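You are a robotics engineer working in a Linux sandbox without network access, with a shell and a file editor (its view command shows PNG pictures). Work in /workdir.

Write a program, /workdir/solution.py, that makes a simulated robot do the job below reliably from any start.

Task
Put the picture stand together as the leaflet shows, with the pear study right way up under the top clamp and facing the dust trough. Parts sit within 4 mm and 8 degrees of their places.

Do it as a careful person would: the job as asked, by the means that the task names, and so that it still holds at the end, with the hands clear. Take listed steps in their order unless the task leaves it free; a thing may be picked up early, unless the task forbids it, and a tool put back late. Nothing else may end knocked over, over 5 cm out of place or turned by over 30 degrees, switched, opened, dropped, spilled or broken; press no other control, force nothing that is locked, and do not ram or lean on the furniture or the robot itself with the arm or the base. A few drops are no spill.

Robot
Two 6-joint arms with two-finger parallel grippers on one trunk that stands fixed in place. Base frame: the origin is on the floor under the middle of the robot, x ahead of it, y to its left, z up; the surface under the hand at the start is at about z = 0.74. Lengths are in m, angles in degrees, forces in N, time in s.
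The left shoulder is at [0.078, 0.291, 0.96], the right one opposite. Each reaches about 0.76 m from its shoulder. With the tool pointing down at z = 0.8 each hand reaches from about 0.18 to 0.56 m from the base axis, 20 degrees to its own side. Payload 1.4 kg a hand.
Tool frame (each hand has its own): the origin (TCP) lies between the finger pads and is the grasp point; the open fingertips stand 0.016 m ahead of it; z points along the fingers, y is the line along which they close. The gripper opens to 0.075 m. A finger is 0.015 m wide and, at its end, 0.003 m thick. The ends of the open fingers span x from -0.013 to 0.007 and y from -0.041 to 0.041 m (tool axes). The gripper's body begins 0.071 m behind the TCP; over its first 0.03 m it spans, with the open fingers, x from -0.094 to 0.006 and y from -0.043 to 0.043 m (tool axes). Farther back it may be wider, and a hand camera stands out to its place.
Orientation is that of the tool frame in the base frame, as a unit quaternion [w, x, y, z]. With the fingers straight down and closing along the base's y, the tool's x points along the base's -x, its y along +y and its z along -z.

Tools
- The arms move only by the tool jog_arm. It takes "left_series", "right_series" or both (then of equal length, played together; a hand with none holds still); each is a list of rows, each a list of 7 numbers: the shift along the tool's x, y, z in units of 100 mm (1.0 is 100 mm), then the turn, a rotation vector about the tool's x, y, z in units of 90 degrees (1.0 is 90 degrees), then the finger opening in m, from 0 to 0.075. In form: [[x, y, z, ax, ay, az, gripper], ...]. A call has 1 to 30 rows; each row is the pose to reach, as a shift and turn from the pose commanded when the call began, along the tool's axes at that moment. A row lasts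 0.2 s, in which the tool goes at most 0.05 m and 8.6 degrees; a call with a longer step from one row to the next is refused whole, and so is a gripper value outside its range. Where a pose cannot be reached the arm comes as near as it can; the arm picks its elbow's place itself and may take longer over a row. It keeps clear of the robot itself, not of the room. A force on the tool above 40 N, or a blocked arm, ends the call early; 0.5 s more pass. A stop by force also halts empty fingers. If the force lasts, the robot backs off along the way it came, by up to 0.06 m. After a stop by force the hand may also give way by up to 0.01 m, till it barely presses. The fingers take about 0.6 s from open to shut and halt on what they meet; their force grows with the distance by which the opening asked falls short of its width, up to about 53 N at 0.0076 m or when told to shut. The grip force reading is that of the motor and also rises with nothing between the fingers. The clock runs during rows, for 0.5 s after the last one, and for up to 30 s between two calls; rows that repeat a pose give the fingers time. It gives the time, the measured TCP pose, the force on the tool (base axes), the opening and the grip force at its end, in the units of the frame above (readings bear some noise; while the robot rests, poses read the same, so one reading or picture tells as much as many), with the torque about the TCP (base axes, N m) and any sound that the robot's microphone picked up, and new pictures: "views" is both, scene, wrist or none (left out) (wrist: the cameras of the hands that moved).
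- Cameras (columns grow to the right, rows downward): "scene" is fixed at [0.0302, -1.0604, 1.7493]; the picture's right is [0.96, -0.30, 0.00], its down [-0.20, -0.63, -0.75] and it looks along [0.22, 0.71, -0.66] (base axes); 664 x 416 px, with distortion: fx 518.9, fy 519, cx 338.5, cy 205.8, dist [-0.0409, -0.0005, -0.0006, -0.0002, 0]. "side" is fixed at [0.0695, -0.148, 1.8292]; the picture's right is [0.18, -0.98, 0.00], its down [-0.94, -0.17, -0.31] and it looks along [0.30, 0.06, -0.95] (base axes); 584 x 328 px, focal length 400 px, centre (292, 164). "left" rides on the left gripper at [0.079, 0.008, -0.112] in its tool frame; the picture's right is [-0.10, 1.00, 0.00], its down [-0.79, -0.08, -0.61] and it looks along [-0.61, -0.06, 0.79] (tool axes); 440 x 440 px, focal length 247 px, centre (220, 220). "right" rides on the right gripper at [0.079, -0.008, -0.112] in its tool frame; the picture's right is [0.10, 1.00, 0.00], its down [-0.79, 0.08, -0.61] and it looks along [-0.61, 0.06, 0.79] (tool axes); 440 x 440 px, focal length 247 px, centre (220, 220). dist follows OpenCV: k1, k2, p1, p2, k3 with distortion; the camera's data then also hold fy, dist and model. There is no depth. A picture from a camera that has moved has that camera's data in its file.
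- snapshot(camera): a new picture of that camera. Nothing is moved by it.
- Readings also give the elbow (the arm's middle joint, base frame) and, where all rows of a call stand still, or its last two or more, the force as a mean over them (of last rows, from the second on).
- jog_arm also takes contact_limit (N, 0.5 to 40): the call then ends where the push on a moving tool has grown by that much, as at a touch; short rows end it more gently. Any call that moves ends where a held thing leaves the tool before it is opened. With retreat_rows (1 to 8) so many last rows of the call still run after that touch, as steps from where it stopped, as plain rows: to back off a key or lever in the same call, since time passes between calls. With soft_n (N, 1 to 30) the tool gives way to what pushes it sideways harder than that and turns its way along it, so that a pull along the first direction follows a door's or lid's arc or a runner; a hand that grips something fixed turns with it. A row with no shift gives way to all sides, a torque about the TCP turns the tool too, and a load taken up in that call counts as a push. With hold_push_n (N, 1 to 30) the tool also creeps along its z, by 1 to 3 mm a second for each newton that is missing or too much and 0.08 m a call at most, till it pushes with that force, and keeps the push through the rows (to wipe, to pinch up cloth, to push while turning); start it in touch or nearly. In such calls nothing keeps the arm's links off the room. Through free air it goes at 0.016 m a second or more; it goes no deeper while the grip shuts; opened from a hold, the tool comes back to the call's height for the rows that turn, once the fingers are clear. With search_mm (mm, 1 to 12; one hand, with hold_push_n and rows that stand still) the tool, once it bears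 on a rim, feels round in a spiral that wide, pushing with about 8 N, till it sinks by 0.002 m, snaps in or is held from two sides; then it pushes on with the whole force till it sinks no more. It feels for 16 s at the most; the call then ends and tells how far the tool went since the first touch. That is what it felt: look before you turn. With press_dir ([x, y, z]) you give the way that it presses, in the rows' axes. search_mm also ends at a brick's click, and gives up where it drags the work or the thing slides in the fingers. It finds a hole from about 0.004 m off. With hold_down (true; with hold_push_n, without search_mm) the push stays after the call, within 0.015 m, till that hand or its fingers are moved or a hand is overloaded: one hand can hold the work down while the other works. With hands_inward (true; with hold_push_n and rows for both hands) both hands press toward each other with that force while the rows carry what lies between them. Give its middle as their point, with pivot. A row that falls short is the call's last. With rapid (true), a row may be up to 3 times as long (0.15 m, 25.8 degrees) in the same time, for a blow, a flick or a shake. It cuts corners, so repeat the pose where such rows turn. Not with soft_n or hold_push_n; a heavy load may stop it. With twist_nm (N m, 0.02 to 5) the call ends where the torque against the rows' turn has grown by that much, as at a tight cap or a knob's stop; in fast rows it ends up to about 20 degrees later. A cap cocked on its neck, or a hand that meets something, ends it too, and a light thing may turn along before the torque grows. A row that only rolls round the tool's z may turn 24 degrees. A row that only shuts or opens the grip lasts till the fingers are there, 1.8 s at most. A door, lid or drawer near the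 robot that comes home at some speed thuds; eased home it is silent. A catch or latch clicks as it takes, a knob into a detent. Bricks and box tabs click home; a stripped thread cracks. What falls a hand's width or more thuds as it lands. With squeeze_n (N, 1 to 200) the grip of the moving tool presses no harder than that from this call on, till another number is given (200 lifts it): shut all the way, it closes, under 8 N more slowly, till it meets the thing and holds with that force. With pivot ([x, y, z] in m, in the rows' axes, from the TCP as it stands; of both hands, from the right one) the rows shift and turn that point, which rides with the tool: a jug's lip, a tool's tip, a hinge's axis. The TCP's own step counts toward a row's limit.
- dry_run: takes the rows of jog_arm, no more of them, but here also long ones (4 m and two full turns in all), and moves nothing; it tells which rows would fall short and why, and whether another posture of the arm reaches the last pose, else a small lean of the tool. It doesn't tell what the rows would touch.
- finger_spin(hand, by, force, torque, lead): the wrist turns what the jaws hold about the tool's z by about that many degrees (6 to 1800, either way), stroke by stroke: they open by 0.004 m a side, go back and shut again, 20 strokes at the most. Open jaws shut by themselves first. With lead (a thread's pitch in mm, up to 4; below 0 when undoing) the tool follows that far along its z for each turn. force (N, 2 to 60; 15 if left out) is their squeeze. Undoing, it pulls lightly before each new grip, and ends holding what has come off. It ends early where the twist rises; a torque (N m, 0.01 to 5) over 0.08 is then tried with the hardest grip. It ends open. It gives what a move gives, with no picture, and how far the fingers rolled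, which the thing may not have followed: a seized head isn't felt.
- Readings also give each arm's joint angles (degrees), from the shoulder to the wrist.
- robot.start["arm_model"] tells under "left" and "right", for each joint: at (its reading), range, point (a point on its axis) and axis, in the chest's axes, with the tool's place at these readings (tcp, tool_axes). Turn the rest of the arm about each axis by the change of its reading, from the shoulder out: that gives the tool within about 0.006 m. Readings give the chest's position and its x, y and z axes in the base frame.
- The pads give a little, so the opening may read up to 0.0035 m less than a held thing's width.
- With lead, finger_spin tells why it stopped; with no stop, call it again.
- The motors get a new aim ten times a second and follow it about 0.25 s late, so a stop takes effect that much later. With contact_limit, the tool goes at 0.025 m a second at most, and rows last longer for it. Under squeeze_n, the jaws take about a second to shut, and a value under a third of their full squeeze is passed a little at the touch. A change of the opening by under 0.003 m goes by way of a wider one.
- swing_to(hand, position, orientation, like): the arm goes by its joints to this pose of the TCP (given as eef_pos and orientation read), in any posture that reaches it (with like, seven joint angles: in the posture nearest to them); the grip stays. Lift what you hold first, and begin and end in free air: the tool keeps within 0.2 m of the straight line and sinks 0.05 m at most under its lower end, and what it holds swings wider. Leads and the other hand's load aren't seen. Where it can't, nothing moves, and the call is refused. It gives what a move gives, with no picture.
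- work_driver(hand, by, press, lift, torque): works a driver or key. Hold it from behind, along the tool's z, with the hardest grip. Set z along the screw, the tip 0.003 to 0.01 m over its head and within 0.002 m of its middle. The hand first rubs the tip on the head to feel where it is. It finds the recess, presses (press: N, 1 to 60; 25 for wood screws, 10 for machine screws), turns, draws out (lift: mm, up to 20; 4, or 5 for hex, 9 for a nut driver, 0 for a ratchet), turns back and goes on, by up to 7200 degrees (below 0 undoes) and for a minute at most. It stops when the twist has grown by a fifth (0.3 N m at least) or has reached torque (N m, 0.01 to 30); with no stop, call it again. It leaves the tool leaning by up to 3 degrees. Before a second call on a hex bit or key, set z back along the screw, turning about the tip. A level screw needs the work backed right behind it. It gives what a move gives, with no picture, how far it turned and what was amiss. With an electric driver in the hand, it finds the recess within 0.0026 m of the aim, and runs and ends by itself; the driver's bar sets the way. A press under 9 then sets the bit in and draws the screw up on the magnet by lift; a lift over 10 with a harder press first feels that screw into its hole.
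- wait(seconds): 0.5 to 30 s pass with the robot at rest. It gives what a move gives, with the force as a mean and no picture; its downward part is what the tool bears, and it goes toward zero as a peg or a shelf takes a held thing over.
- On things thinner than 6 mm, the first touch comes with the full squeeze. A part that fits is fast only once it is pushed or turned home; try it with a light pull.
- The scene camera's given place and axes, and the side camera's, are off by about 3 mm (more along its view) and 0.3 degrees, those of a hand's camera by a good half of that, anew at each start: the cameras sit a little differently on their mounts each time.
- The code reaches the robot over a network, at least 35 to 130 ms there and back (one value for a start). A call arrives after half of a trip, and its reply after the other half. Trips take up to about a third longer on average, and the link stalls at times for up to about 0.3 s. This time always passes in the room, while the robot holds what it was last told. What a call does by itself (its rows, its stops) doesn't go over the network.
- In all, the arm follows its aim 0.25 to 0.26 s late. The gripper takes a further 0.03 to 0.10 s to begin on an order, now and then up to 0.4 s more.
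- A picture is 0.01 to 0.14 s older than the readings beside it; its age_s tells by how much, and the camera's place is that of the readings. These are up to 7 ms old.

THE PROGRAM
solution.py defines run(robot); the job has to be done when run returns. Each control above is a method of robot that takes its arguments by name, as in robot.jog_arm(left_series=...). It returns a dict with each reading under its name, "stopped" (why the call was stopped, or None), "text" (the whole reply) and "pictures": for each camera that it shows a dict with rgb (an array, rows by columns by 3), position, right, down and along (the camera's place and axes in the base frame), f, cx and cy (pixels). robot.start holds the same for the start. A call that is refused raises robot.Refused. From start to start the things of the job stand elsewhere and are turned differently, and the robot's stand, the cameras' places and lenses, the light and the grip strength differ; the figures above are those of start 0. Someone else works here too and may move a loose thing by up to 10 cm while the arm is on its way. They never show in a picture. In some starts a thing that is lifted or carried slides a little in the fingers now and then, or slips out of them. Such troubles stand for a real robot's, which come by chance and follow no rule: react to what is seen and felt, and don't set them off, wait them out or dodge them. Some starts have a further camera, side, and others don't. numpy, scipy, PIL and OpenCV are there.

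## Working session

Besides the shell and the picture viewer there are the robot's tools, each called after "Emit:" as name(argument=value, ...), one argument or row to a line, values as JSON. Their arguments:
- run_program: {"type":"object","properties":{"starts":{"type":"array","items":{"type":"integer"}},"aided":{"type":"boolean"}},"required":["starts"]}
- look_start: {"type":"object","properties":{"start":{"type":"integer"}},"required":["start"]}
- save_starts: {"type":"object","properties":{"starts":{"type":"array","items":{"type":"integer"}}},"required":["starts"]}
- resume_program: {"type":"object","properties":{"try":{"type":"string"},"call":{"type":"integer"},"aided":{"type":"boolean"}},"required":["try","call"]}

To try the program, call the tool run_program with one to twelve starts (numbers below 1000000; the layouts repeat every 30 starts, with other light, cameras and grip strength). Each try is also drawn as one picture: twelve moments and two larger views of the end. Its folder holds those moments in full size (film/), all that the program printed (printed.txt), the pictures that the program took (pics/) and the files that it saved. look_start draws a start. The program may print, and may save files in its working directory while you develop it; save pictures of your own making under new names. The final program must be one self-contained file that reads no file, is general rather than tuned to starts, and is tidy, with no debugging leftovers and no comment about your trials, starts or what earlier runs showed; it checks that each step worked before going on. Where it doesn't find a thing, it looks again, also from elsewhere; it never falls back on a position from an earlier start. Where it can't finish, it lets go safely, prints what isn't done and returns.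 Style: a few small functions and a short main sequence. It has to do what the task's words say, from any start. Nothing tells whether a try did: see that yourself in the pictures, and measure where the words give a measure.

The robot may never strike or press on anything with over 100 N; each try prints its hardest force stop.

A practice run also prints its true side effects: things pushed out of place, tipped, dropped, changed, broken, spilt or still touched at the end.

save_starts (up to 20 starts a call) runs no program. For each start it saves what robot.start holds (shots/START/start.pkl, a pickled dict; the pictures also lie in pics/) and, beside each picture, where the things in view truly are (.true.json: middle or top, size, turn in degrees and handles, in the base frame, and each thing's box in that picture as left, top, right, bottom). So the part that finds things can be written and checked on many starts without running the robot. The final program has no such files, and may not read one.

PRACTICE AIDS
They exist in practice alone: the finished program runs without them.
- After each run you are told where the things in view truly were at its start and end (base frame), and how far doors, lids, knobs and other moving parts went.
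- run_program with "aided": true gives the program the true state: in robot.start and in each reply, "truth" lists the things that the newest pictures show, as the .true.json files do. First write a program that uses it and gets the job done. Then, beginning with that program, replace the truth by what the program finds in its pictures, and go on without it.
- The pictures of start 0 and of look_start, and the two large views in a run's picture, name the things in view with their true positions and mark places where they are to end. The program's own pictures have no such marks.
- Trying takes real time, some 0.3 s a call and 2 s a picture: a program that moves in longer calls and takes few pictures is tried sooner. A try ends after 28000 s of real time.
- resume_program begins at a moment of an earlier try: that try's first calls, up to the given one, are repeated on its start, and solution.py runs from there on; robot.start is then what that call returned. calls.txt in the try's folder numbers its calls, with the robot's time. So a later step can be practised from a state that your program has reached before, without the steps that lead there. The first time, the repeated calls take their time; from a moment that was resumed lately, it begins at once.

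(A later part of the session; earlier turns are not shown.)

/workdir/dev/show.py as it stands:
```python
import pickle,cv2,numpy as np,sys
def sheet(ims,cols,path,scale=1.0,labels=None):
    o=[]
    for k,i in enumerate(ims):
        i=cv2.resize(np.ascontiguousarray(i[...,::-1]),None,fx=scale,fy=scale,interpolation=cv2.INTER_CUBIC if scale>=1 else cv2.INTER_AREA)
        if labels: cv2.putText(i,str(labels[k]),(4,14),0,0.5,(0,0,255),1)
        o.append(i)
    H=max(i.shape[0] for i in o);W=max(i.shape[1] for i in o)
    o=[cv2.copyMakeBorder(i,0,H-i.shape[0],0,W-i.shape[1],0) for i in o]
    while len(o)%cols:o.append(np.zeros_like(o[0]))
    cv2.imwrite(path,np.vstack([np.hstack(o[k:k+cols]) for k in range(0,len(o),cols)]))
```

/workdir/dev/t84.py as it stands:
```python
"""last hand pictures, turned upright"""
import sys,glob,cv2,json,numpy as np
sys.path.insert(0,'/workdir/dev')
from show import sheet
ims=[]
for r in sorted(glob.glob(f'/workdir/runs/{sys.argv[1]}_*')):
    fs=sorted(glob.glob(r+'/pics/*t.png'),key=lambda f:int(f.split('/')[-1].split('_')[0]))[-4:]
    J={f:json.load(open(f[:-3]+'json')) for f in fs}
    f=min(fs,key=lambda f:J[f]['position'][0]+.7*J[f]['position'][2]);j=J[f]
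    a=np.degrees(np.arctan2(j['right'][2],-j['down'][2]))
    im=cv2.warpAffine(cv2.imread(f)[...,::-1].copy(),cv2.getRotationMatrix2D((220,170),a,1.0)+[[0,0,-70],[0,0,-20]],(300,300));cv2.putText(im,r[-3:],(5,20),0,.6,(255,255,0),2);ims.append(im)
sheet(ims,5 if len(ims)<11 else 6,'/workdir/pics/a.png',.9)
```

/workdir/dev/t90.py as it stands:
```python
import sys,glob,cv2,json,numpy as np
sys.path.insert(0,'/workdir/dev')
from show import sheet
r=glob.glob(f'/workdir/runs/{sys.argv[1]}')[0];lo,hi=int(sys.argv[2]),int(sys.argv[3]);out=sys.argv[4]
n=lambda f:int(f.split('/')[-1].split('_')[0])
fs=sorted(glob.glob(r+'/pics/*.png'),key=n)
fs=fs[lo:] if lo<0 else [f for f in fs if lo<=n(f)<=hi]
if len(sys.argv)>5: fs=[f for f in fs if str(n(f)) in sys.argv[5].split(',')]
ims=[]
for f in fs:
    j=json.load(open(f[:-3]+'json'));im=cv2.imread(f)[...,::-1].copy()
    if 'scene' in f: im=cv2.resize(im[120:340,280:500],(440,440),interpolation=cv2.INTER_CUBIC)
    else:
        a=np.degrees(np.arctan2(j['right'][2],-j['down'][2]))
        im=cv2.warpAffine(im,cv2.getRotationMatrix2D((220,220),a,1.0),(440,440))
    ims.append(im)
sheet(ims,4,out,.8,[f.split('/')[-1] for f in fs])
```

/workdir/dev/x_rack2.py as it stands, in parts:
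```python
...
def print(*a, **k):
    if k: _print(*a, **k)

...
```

```bash
cd /workdir && ./py dev/t84.py '04[78]'; cmp solution.py /tmp/final_D.py && cmp solution.py runs/048_start161/solution.py && echo same; grep -nE "open\(|pickle|truth|imread|imwrite|sleep" solution.py; grep -nE "#" solution.py | grep -v -- "-----"
```

```text
same
246:# Standard deviations of what lies between readings and truth. Per joint: offset, sag under the
172:# Sizes in mm. In each shape x runs from the stand's front to its back and z is up.
235:PEDESTAL = Thing("pedestal", Shape([box(-300, 168, -450, 450, 795, 853)]), at=0 * Z)  # as the cameras see it
242:# Degrees by which a moving joint trails its aim: in any case, and per m of the hand's lever.
244:STIFFNESS = np.array([80, 80, 80, 10, 10, 10]) * DEG  # N m per degree
246:# Standard deviations of what lies between readings and truth. Per joint: offset, sag under the
247:# hand's weight, gain and play; last the shifts of the shoulder and of the camera.
251:          (-0.04, -0.052, 0.02), (-0.06, -0.092, 0.0245)]  # sections: z, x of the back edge, thickness
620:        change = light ** 0.7 * norm(colours[:, 2:] - colours[:, :-2])  # light bleeds over into the dark
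1210:FAINT, SEEN, SURE = 0.35, 0.43, 0.5  # shares of a thing's edges that the pictures bear out
1336:        if thing.shape is UPRIGHT and pose[2, 2] < 0:  # its ends are alike
1565:        back = -1.5 * MM * Y * (part.shape is CLAMP)  # rights the uprights, which give way to the picture's shove
1713:    except Exception as trouble:  # whatever it is, the hands must let go and get clear
```

View /workdir/pics/a.png

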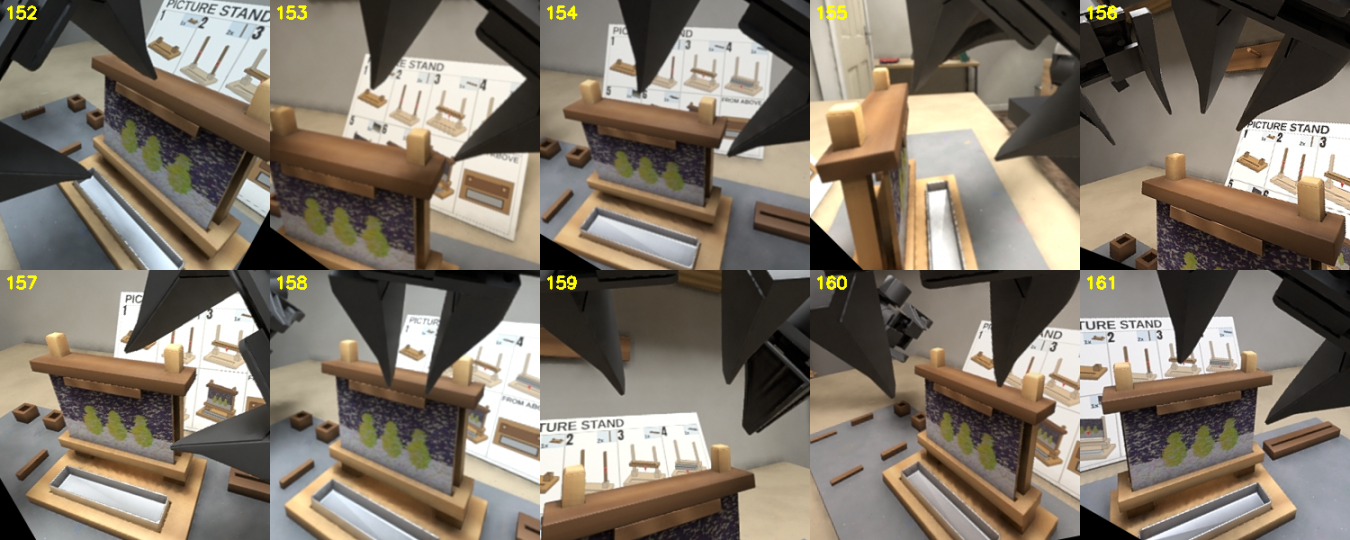

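View /workdir/runs/048_start160/film.png

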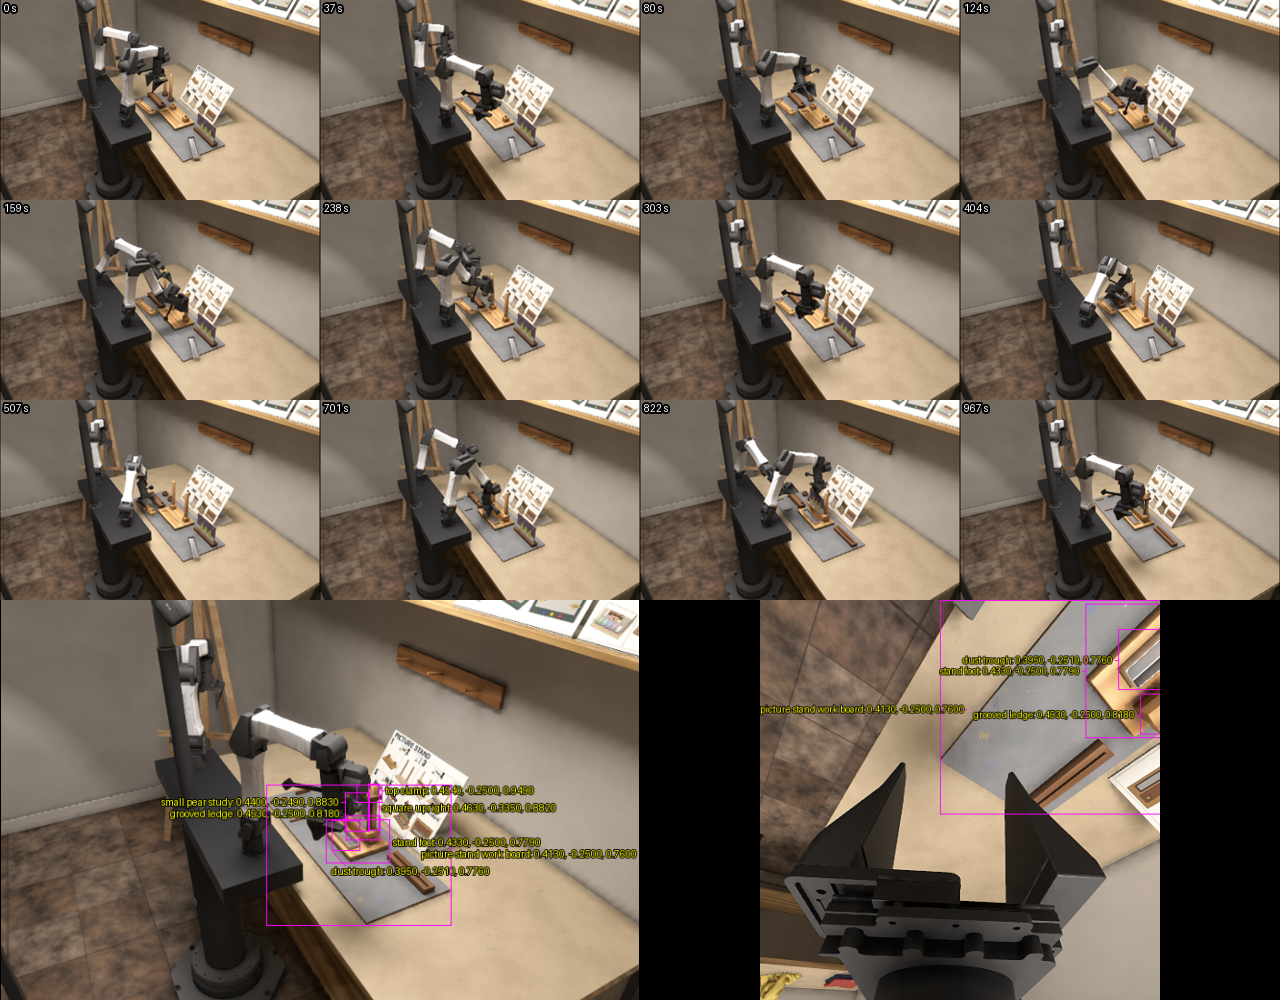

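View /workdir/runs/047_start154/film.png

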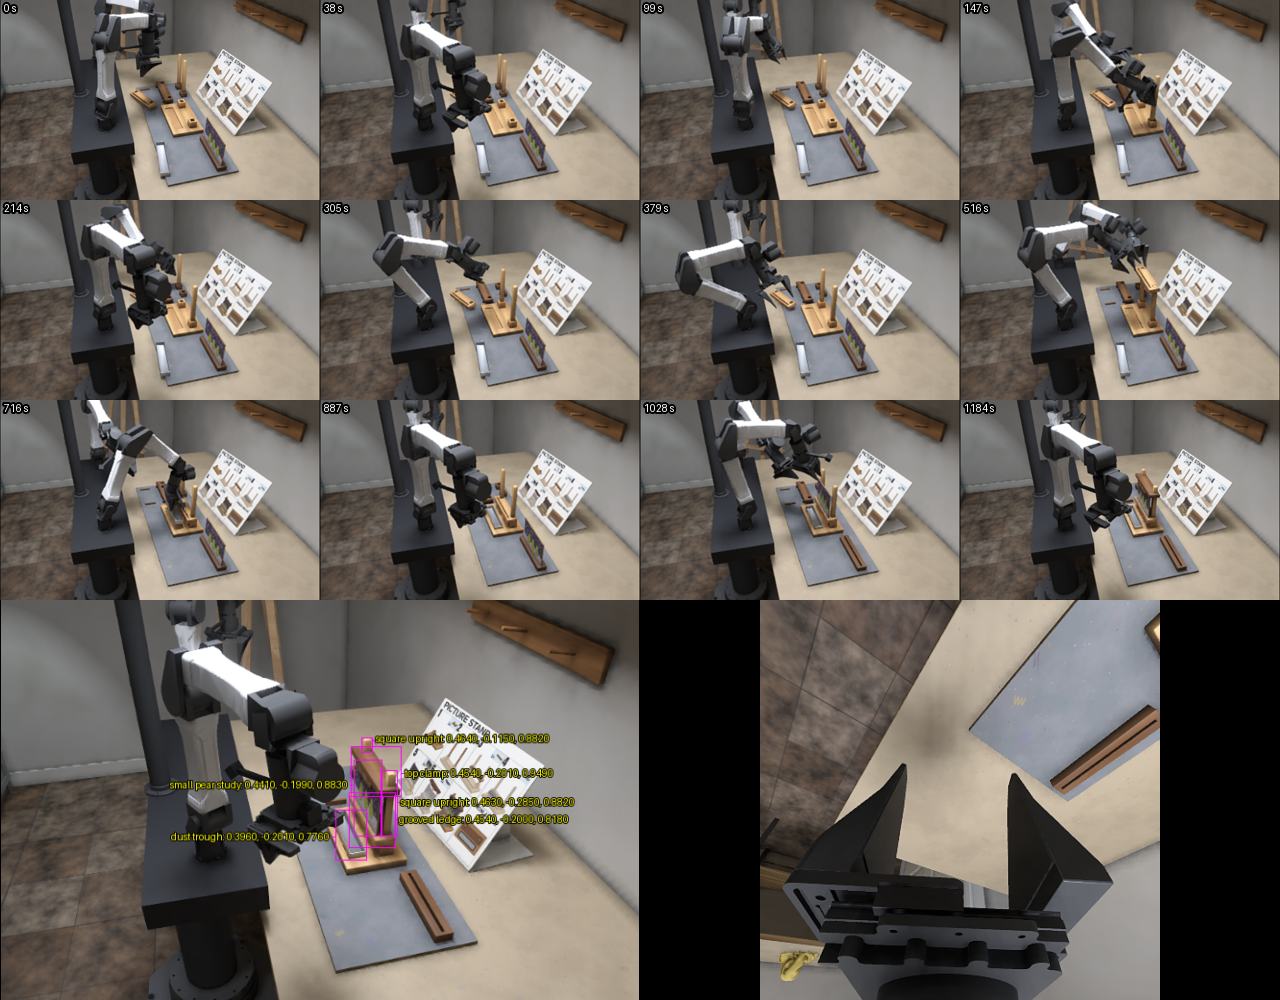

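```bash
cd /workdir && for s in 155 156 159; do ./py dev/t90.py 048_start$s -4 0 pics/c$s.png; done; ls runs/048_start160/pics | grep png | tr '\n' ' ' | cut -c1-1100; ./py dev/t90.py 048_start160 235 345 pics/b.png; python3 -c "
import cv2,numpy as np
cv2.imwrite('pics/a.png',np.vstack([cv2.imread(f'pics/c{s}.png') for s in (155,156,159)]));b=cv2.imread('pics/b.png');cv2.imwrite('pics/b.png',cv2.resize(b,None,fx=.75,fy=.75,interpolation=cv2.INTER_AREA))"
```

```text
000_left.png 000_right.png 000_scene.png 000_side.png 002_scene.png 017_left.png 022_left.png 036_right.png 041_right.png 043_scene.png 059_left.png 060_right.png 075_left.png 076_right.png 089_left.png 090_right.png 095_left.png 096_right.png 113_left.png 114_right.png 132_left.png 133_right.png 149_left.png 150_right.png 167_left.png 168_right.png 170_left.png 171_right.png 183_left.png 184_right.png 192_left.png 193_right.png 206_left.png 207_right.png 224_left.png 225_right.png 246_left.png 247_right.png 293_left.png 300_left.png 311_right.png 315_right.png 317_scene.png 328_left.png 332_left.png 343_right.png 347_right.png 349_scene.png 364_left.png 365_right.png 383_left.png 384_right.png 395_left.png 396_right.png 406_left.png 407_right.png 420_left.png 421_right.png 448_left.png 449_right.png 468_left.png 469_right.png 485_left.png 486_right.png 499_left.png 500_right.png 508_left.png 509_right.png 520_left.png 521_right.png 535_left.png 536_right.png 555_left.png 556_right.png 576_left.png 577_right.png 590_left.png 591_right.png 597_left.png 598_right.png 615_left.png 616_r
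```

View /workdir/pics/a.png

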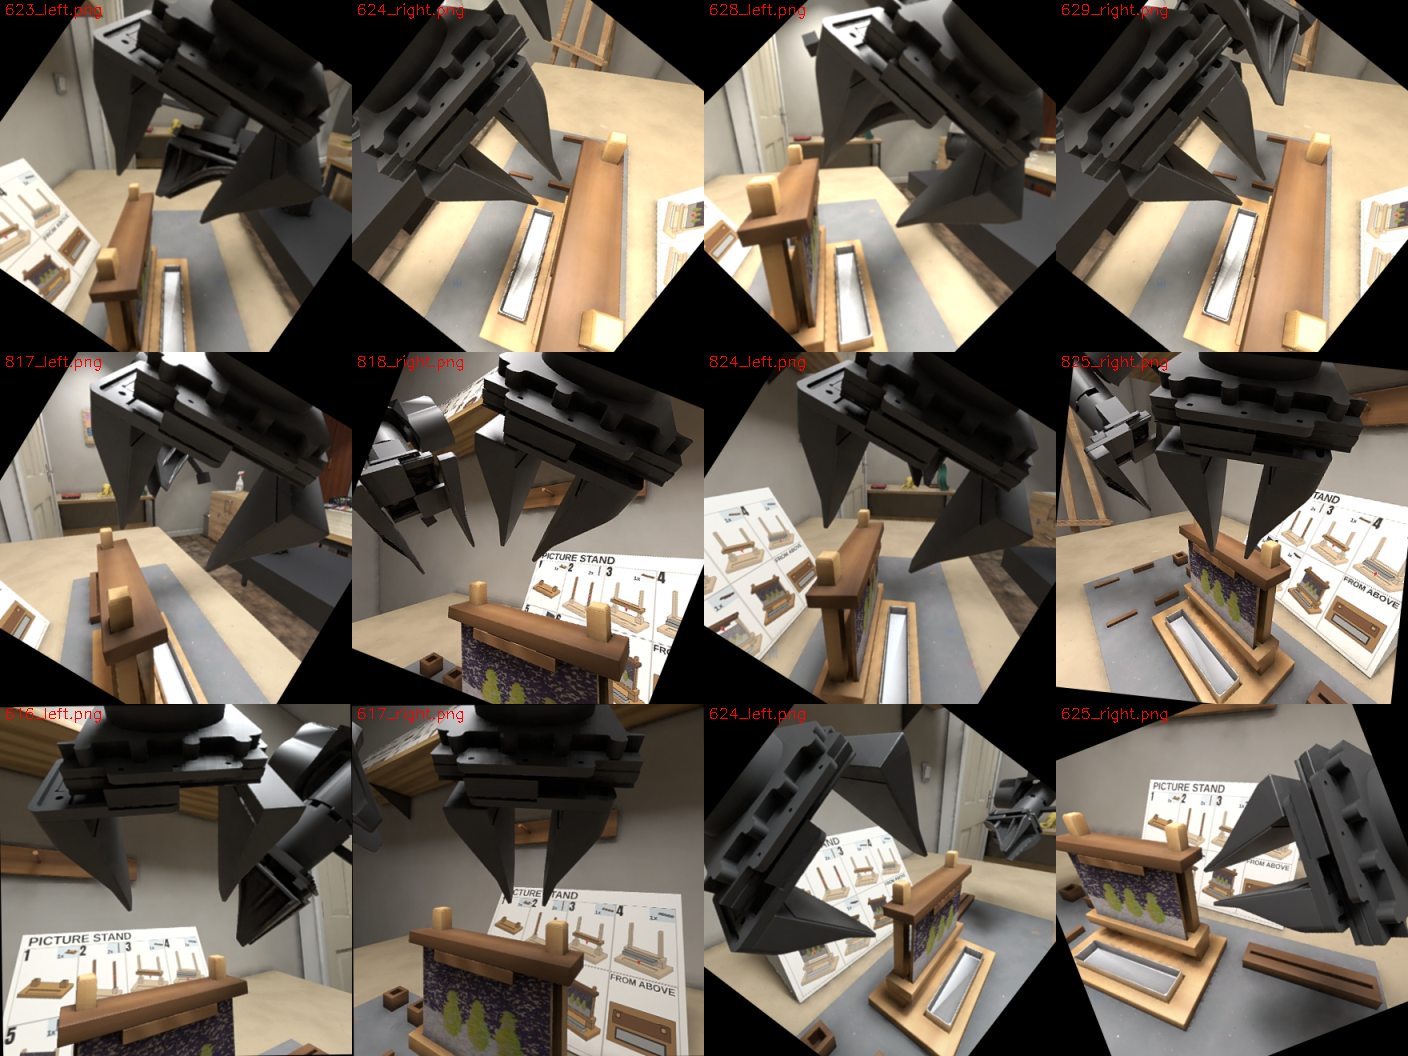

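View /workdir/pics/b.png

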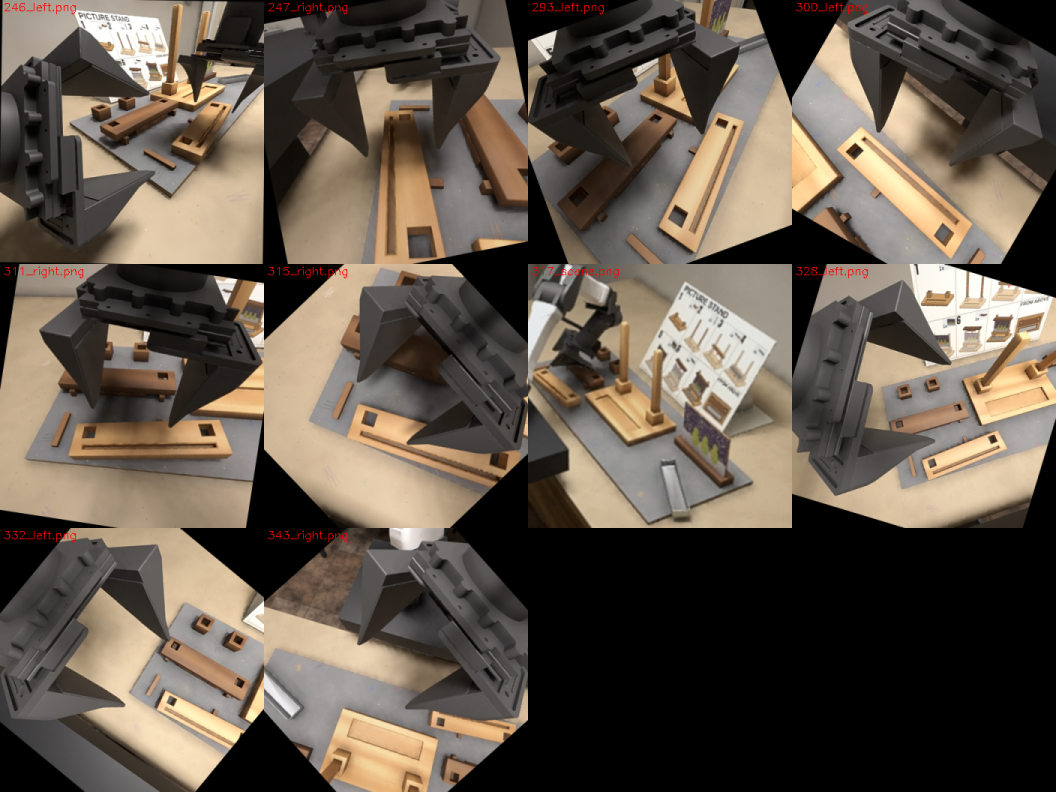

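```bash
cd /workdir && ./py dev/t90.py 048_start155 -20 0 pics/b.png; python3 -c "
import cv2,numpy as np,glob
a=cv2.resize(cv2.imread('pics/c155.png')[170:350,780:860],(480,540),interpolation=cv2.INTER_CUBIC)
f=sorted(glob.glob('runs/047_start154/pics/*scene.png'))[-1];print(f)
b=cv2.resize(cv2.imread(f)[160:400,300:540],(540,540),interpolation=cv2.INTER_CUBIC)
c=cv2.imread('pics/b.png')[:704];c=cv2.resize(c,(1020,510),interpolation=cv2.INTER_AREA)
cv2.imwrite('pics/a.png',np.vstack([np.hstack([a,b]),c]))"; cmp solution.py /tmp/final_D.py && echo final in place
```

```text
runs/047_start154/pics/739_scene.png
final in place
```

View /workdir/pics/a.png

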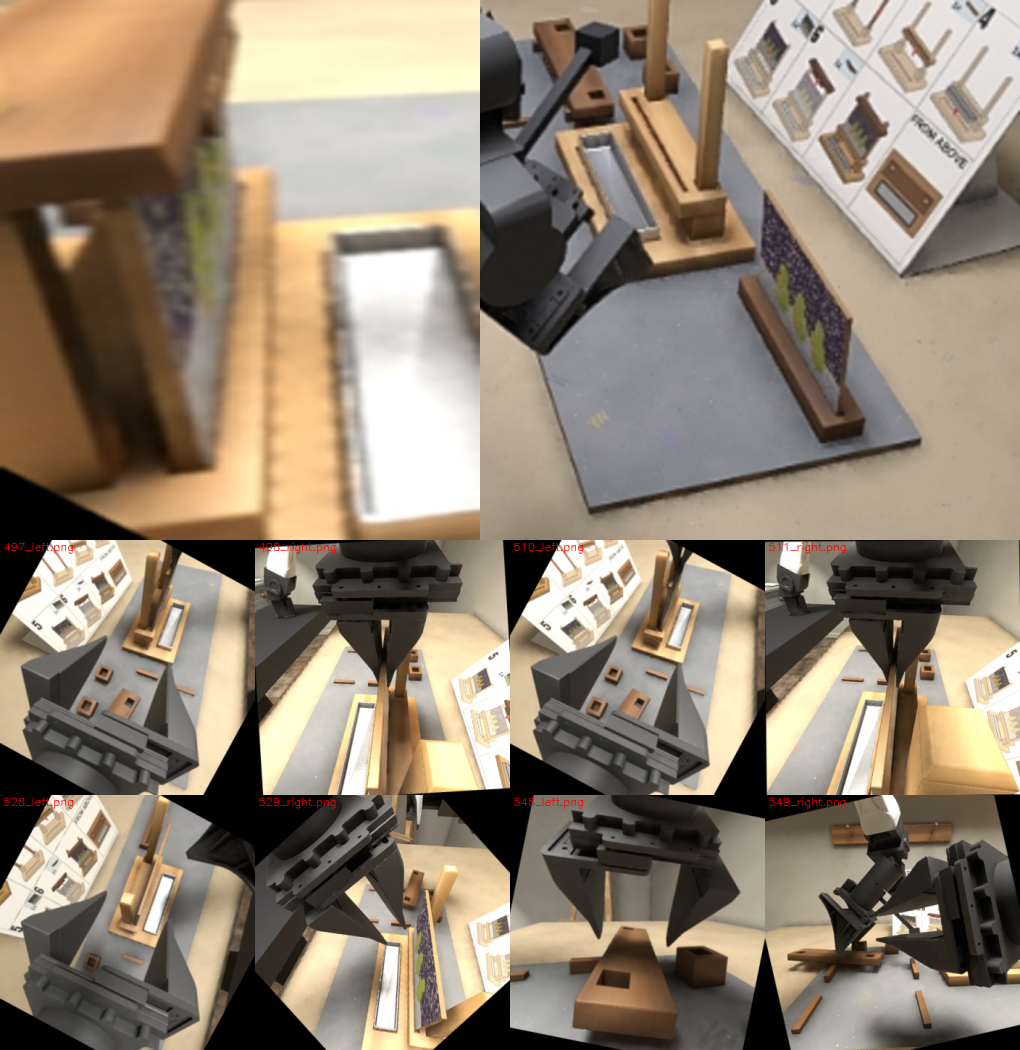

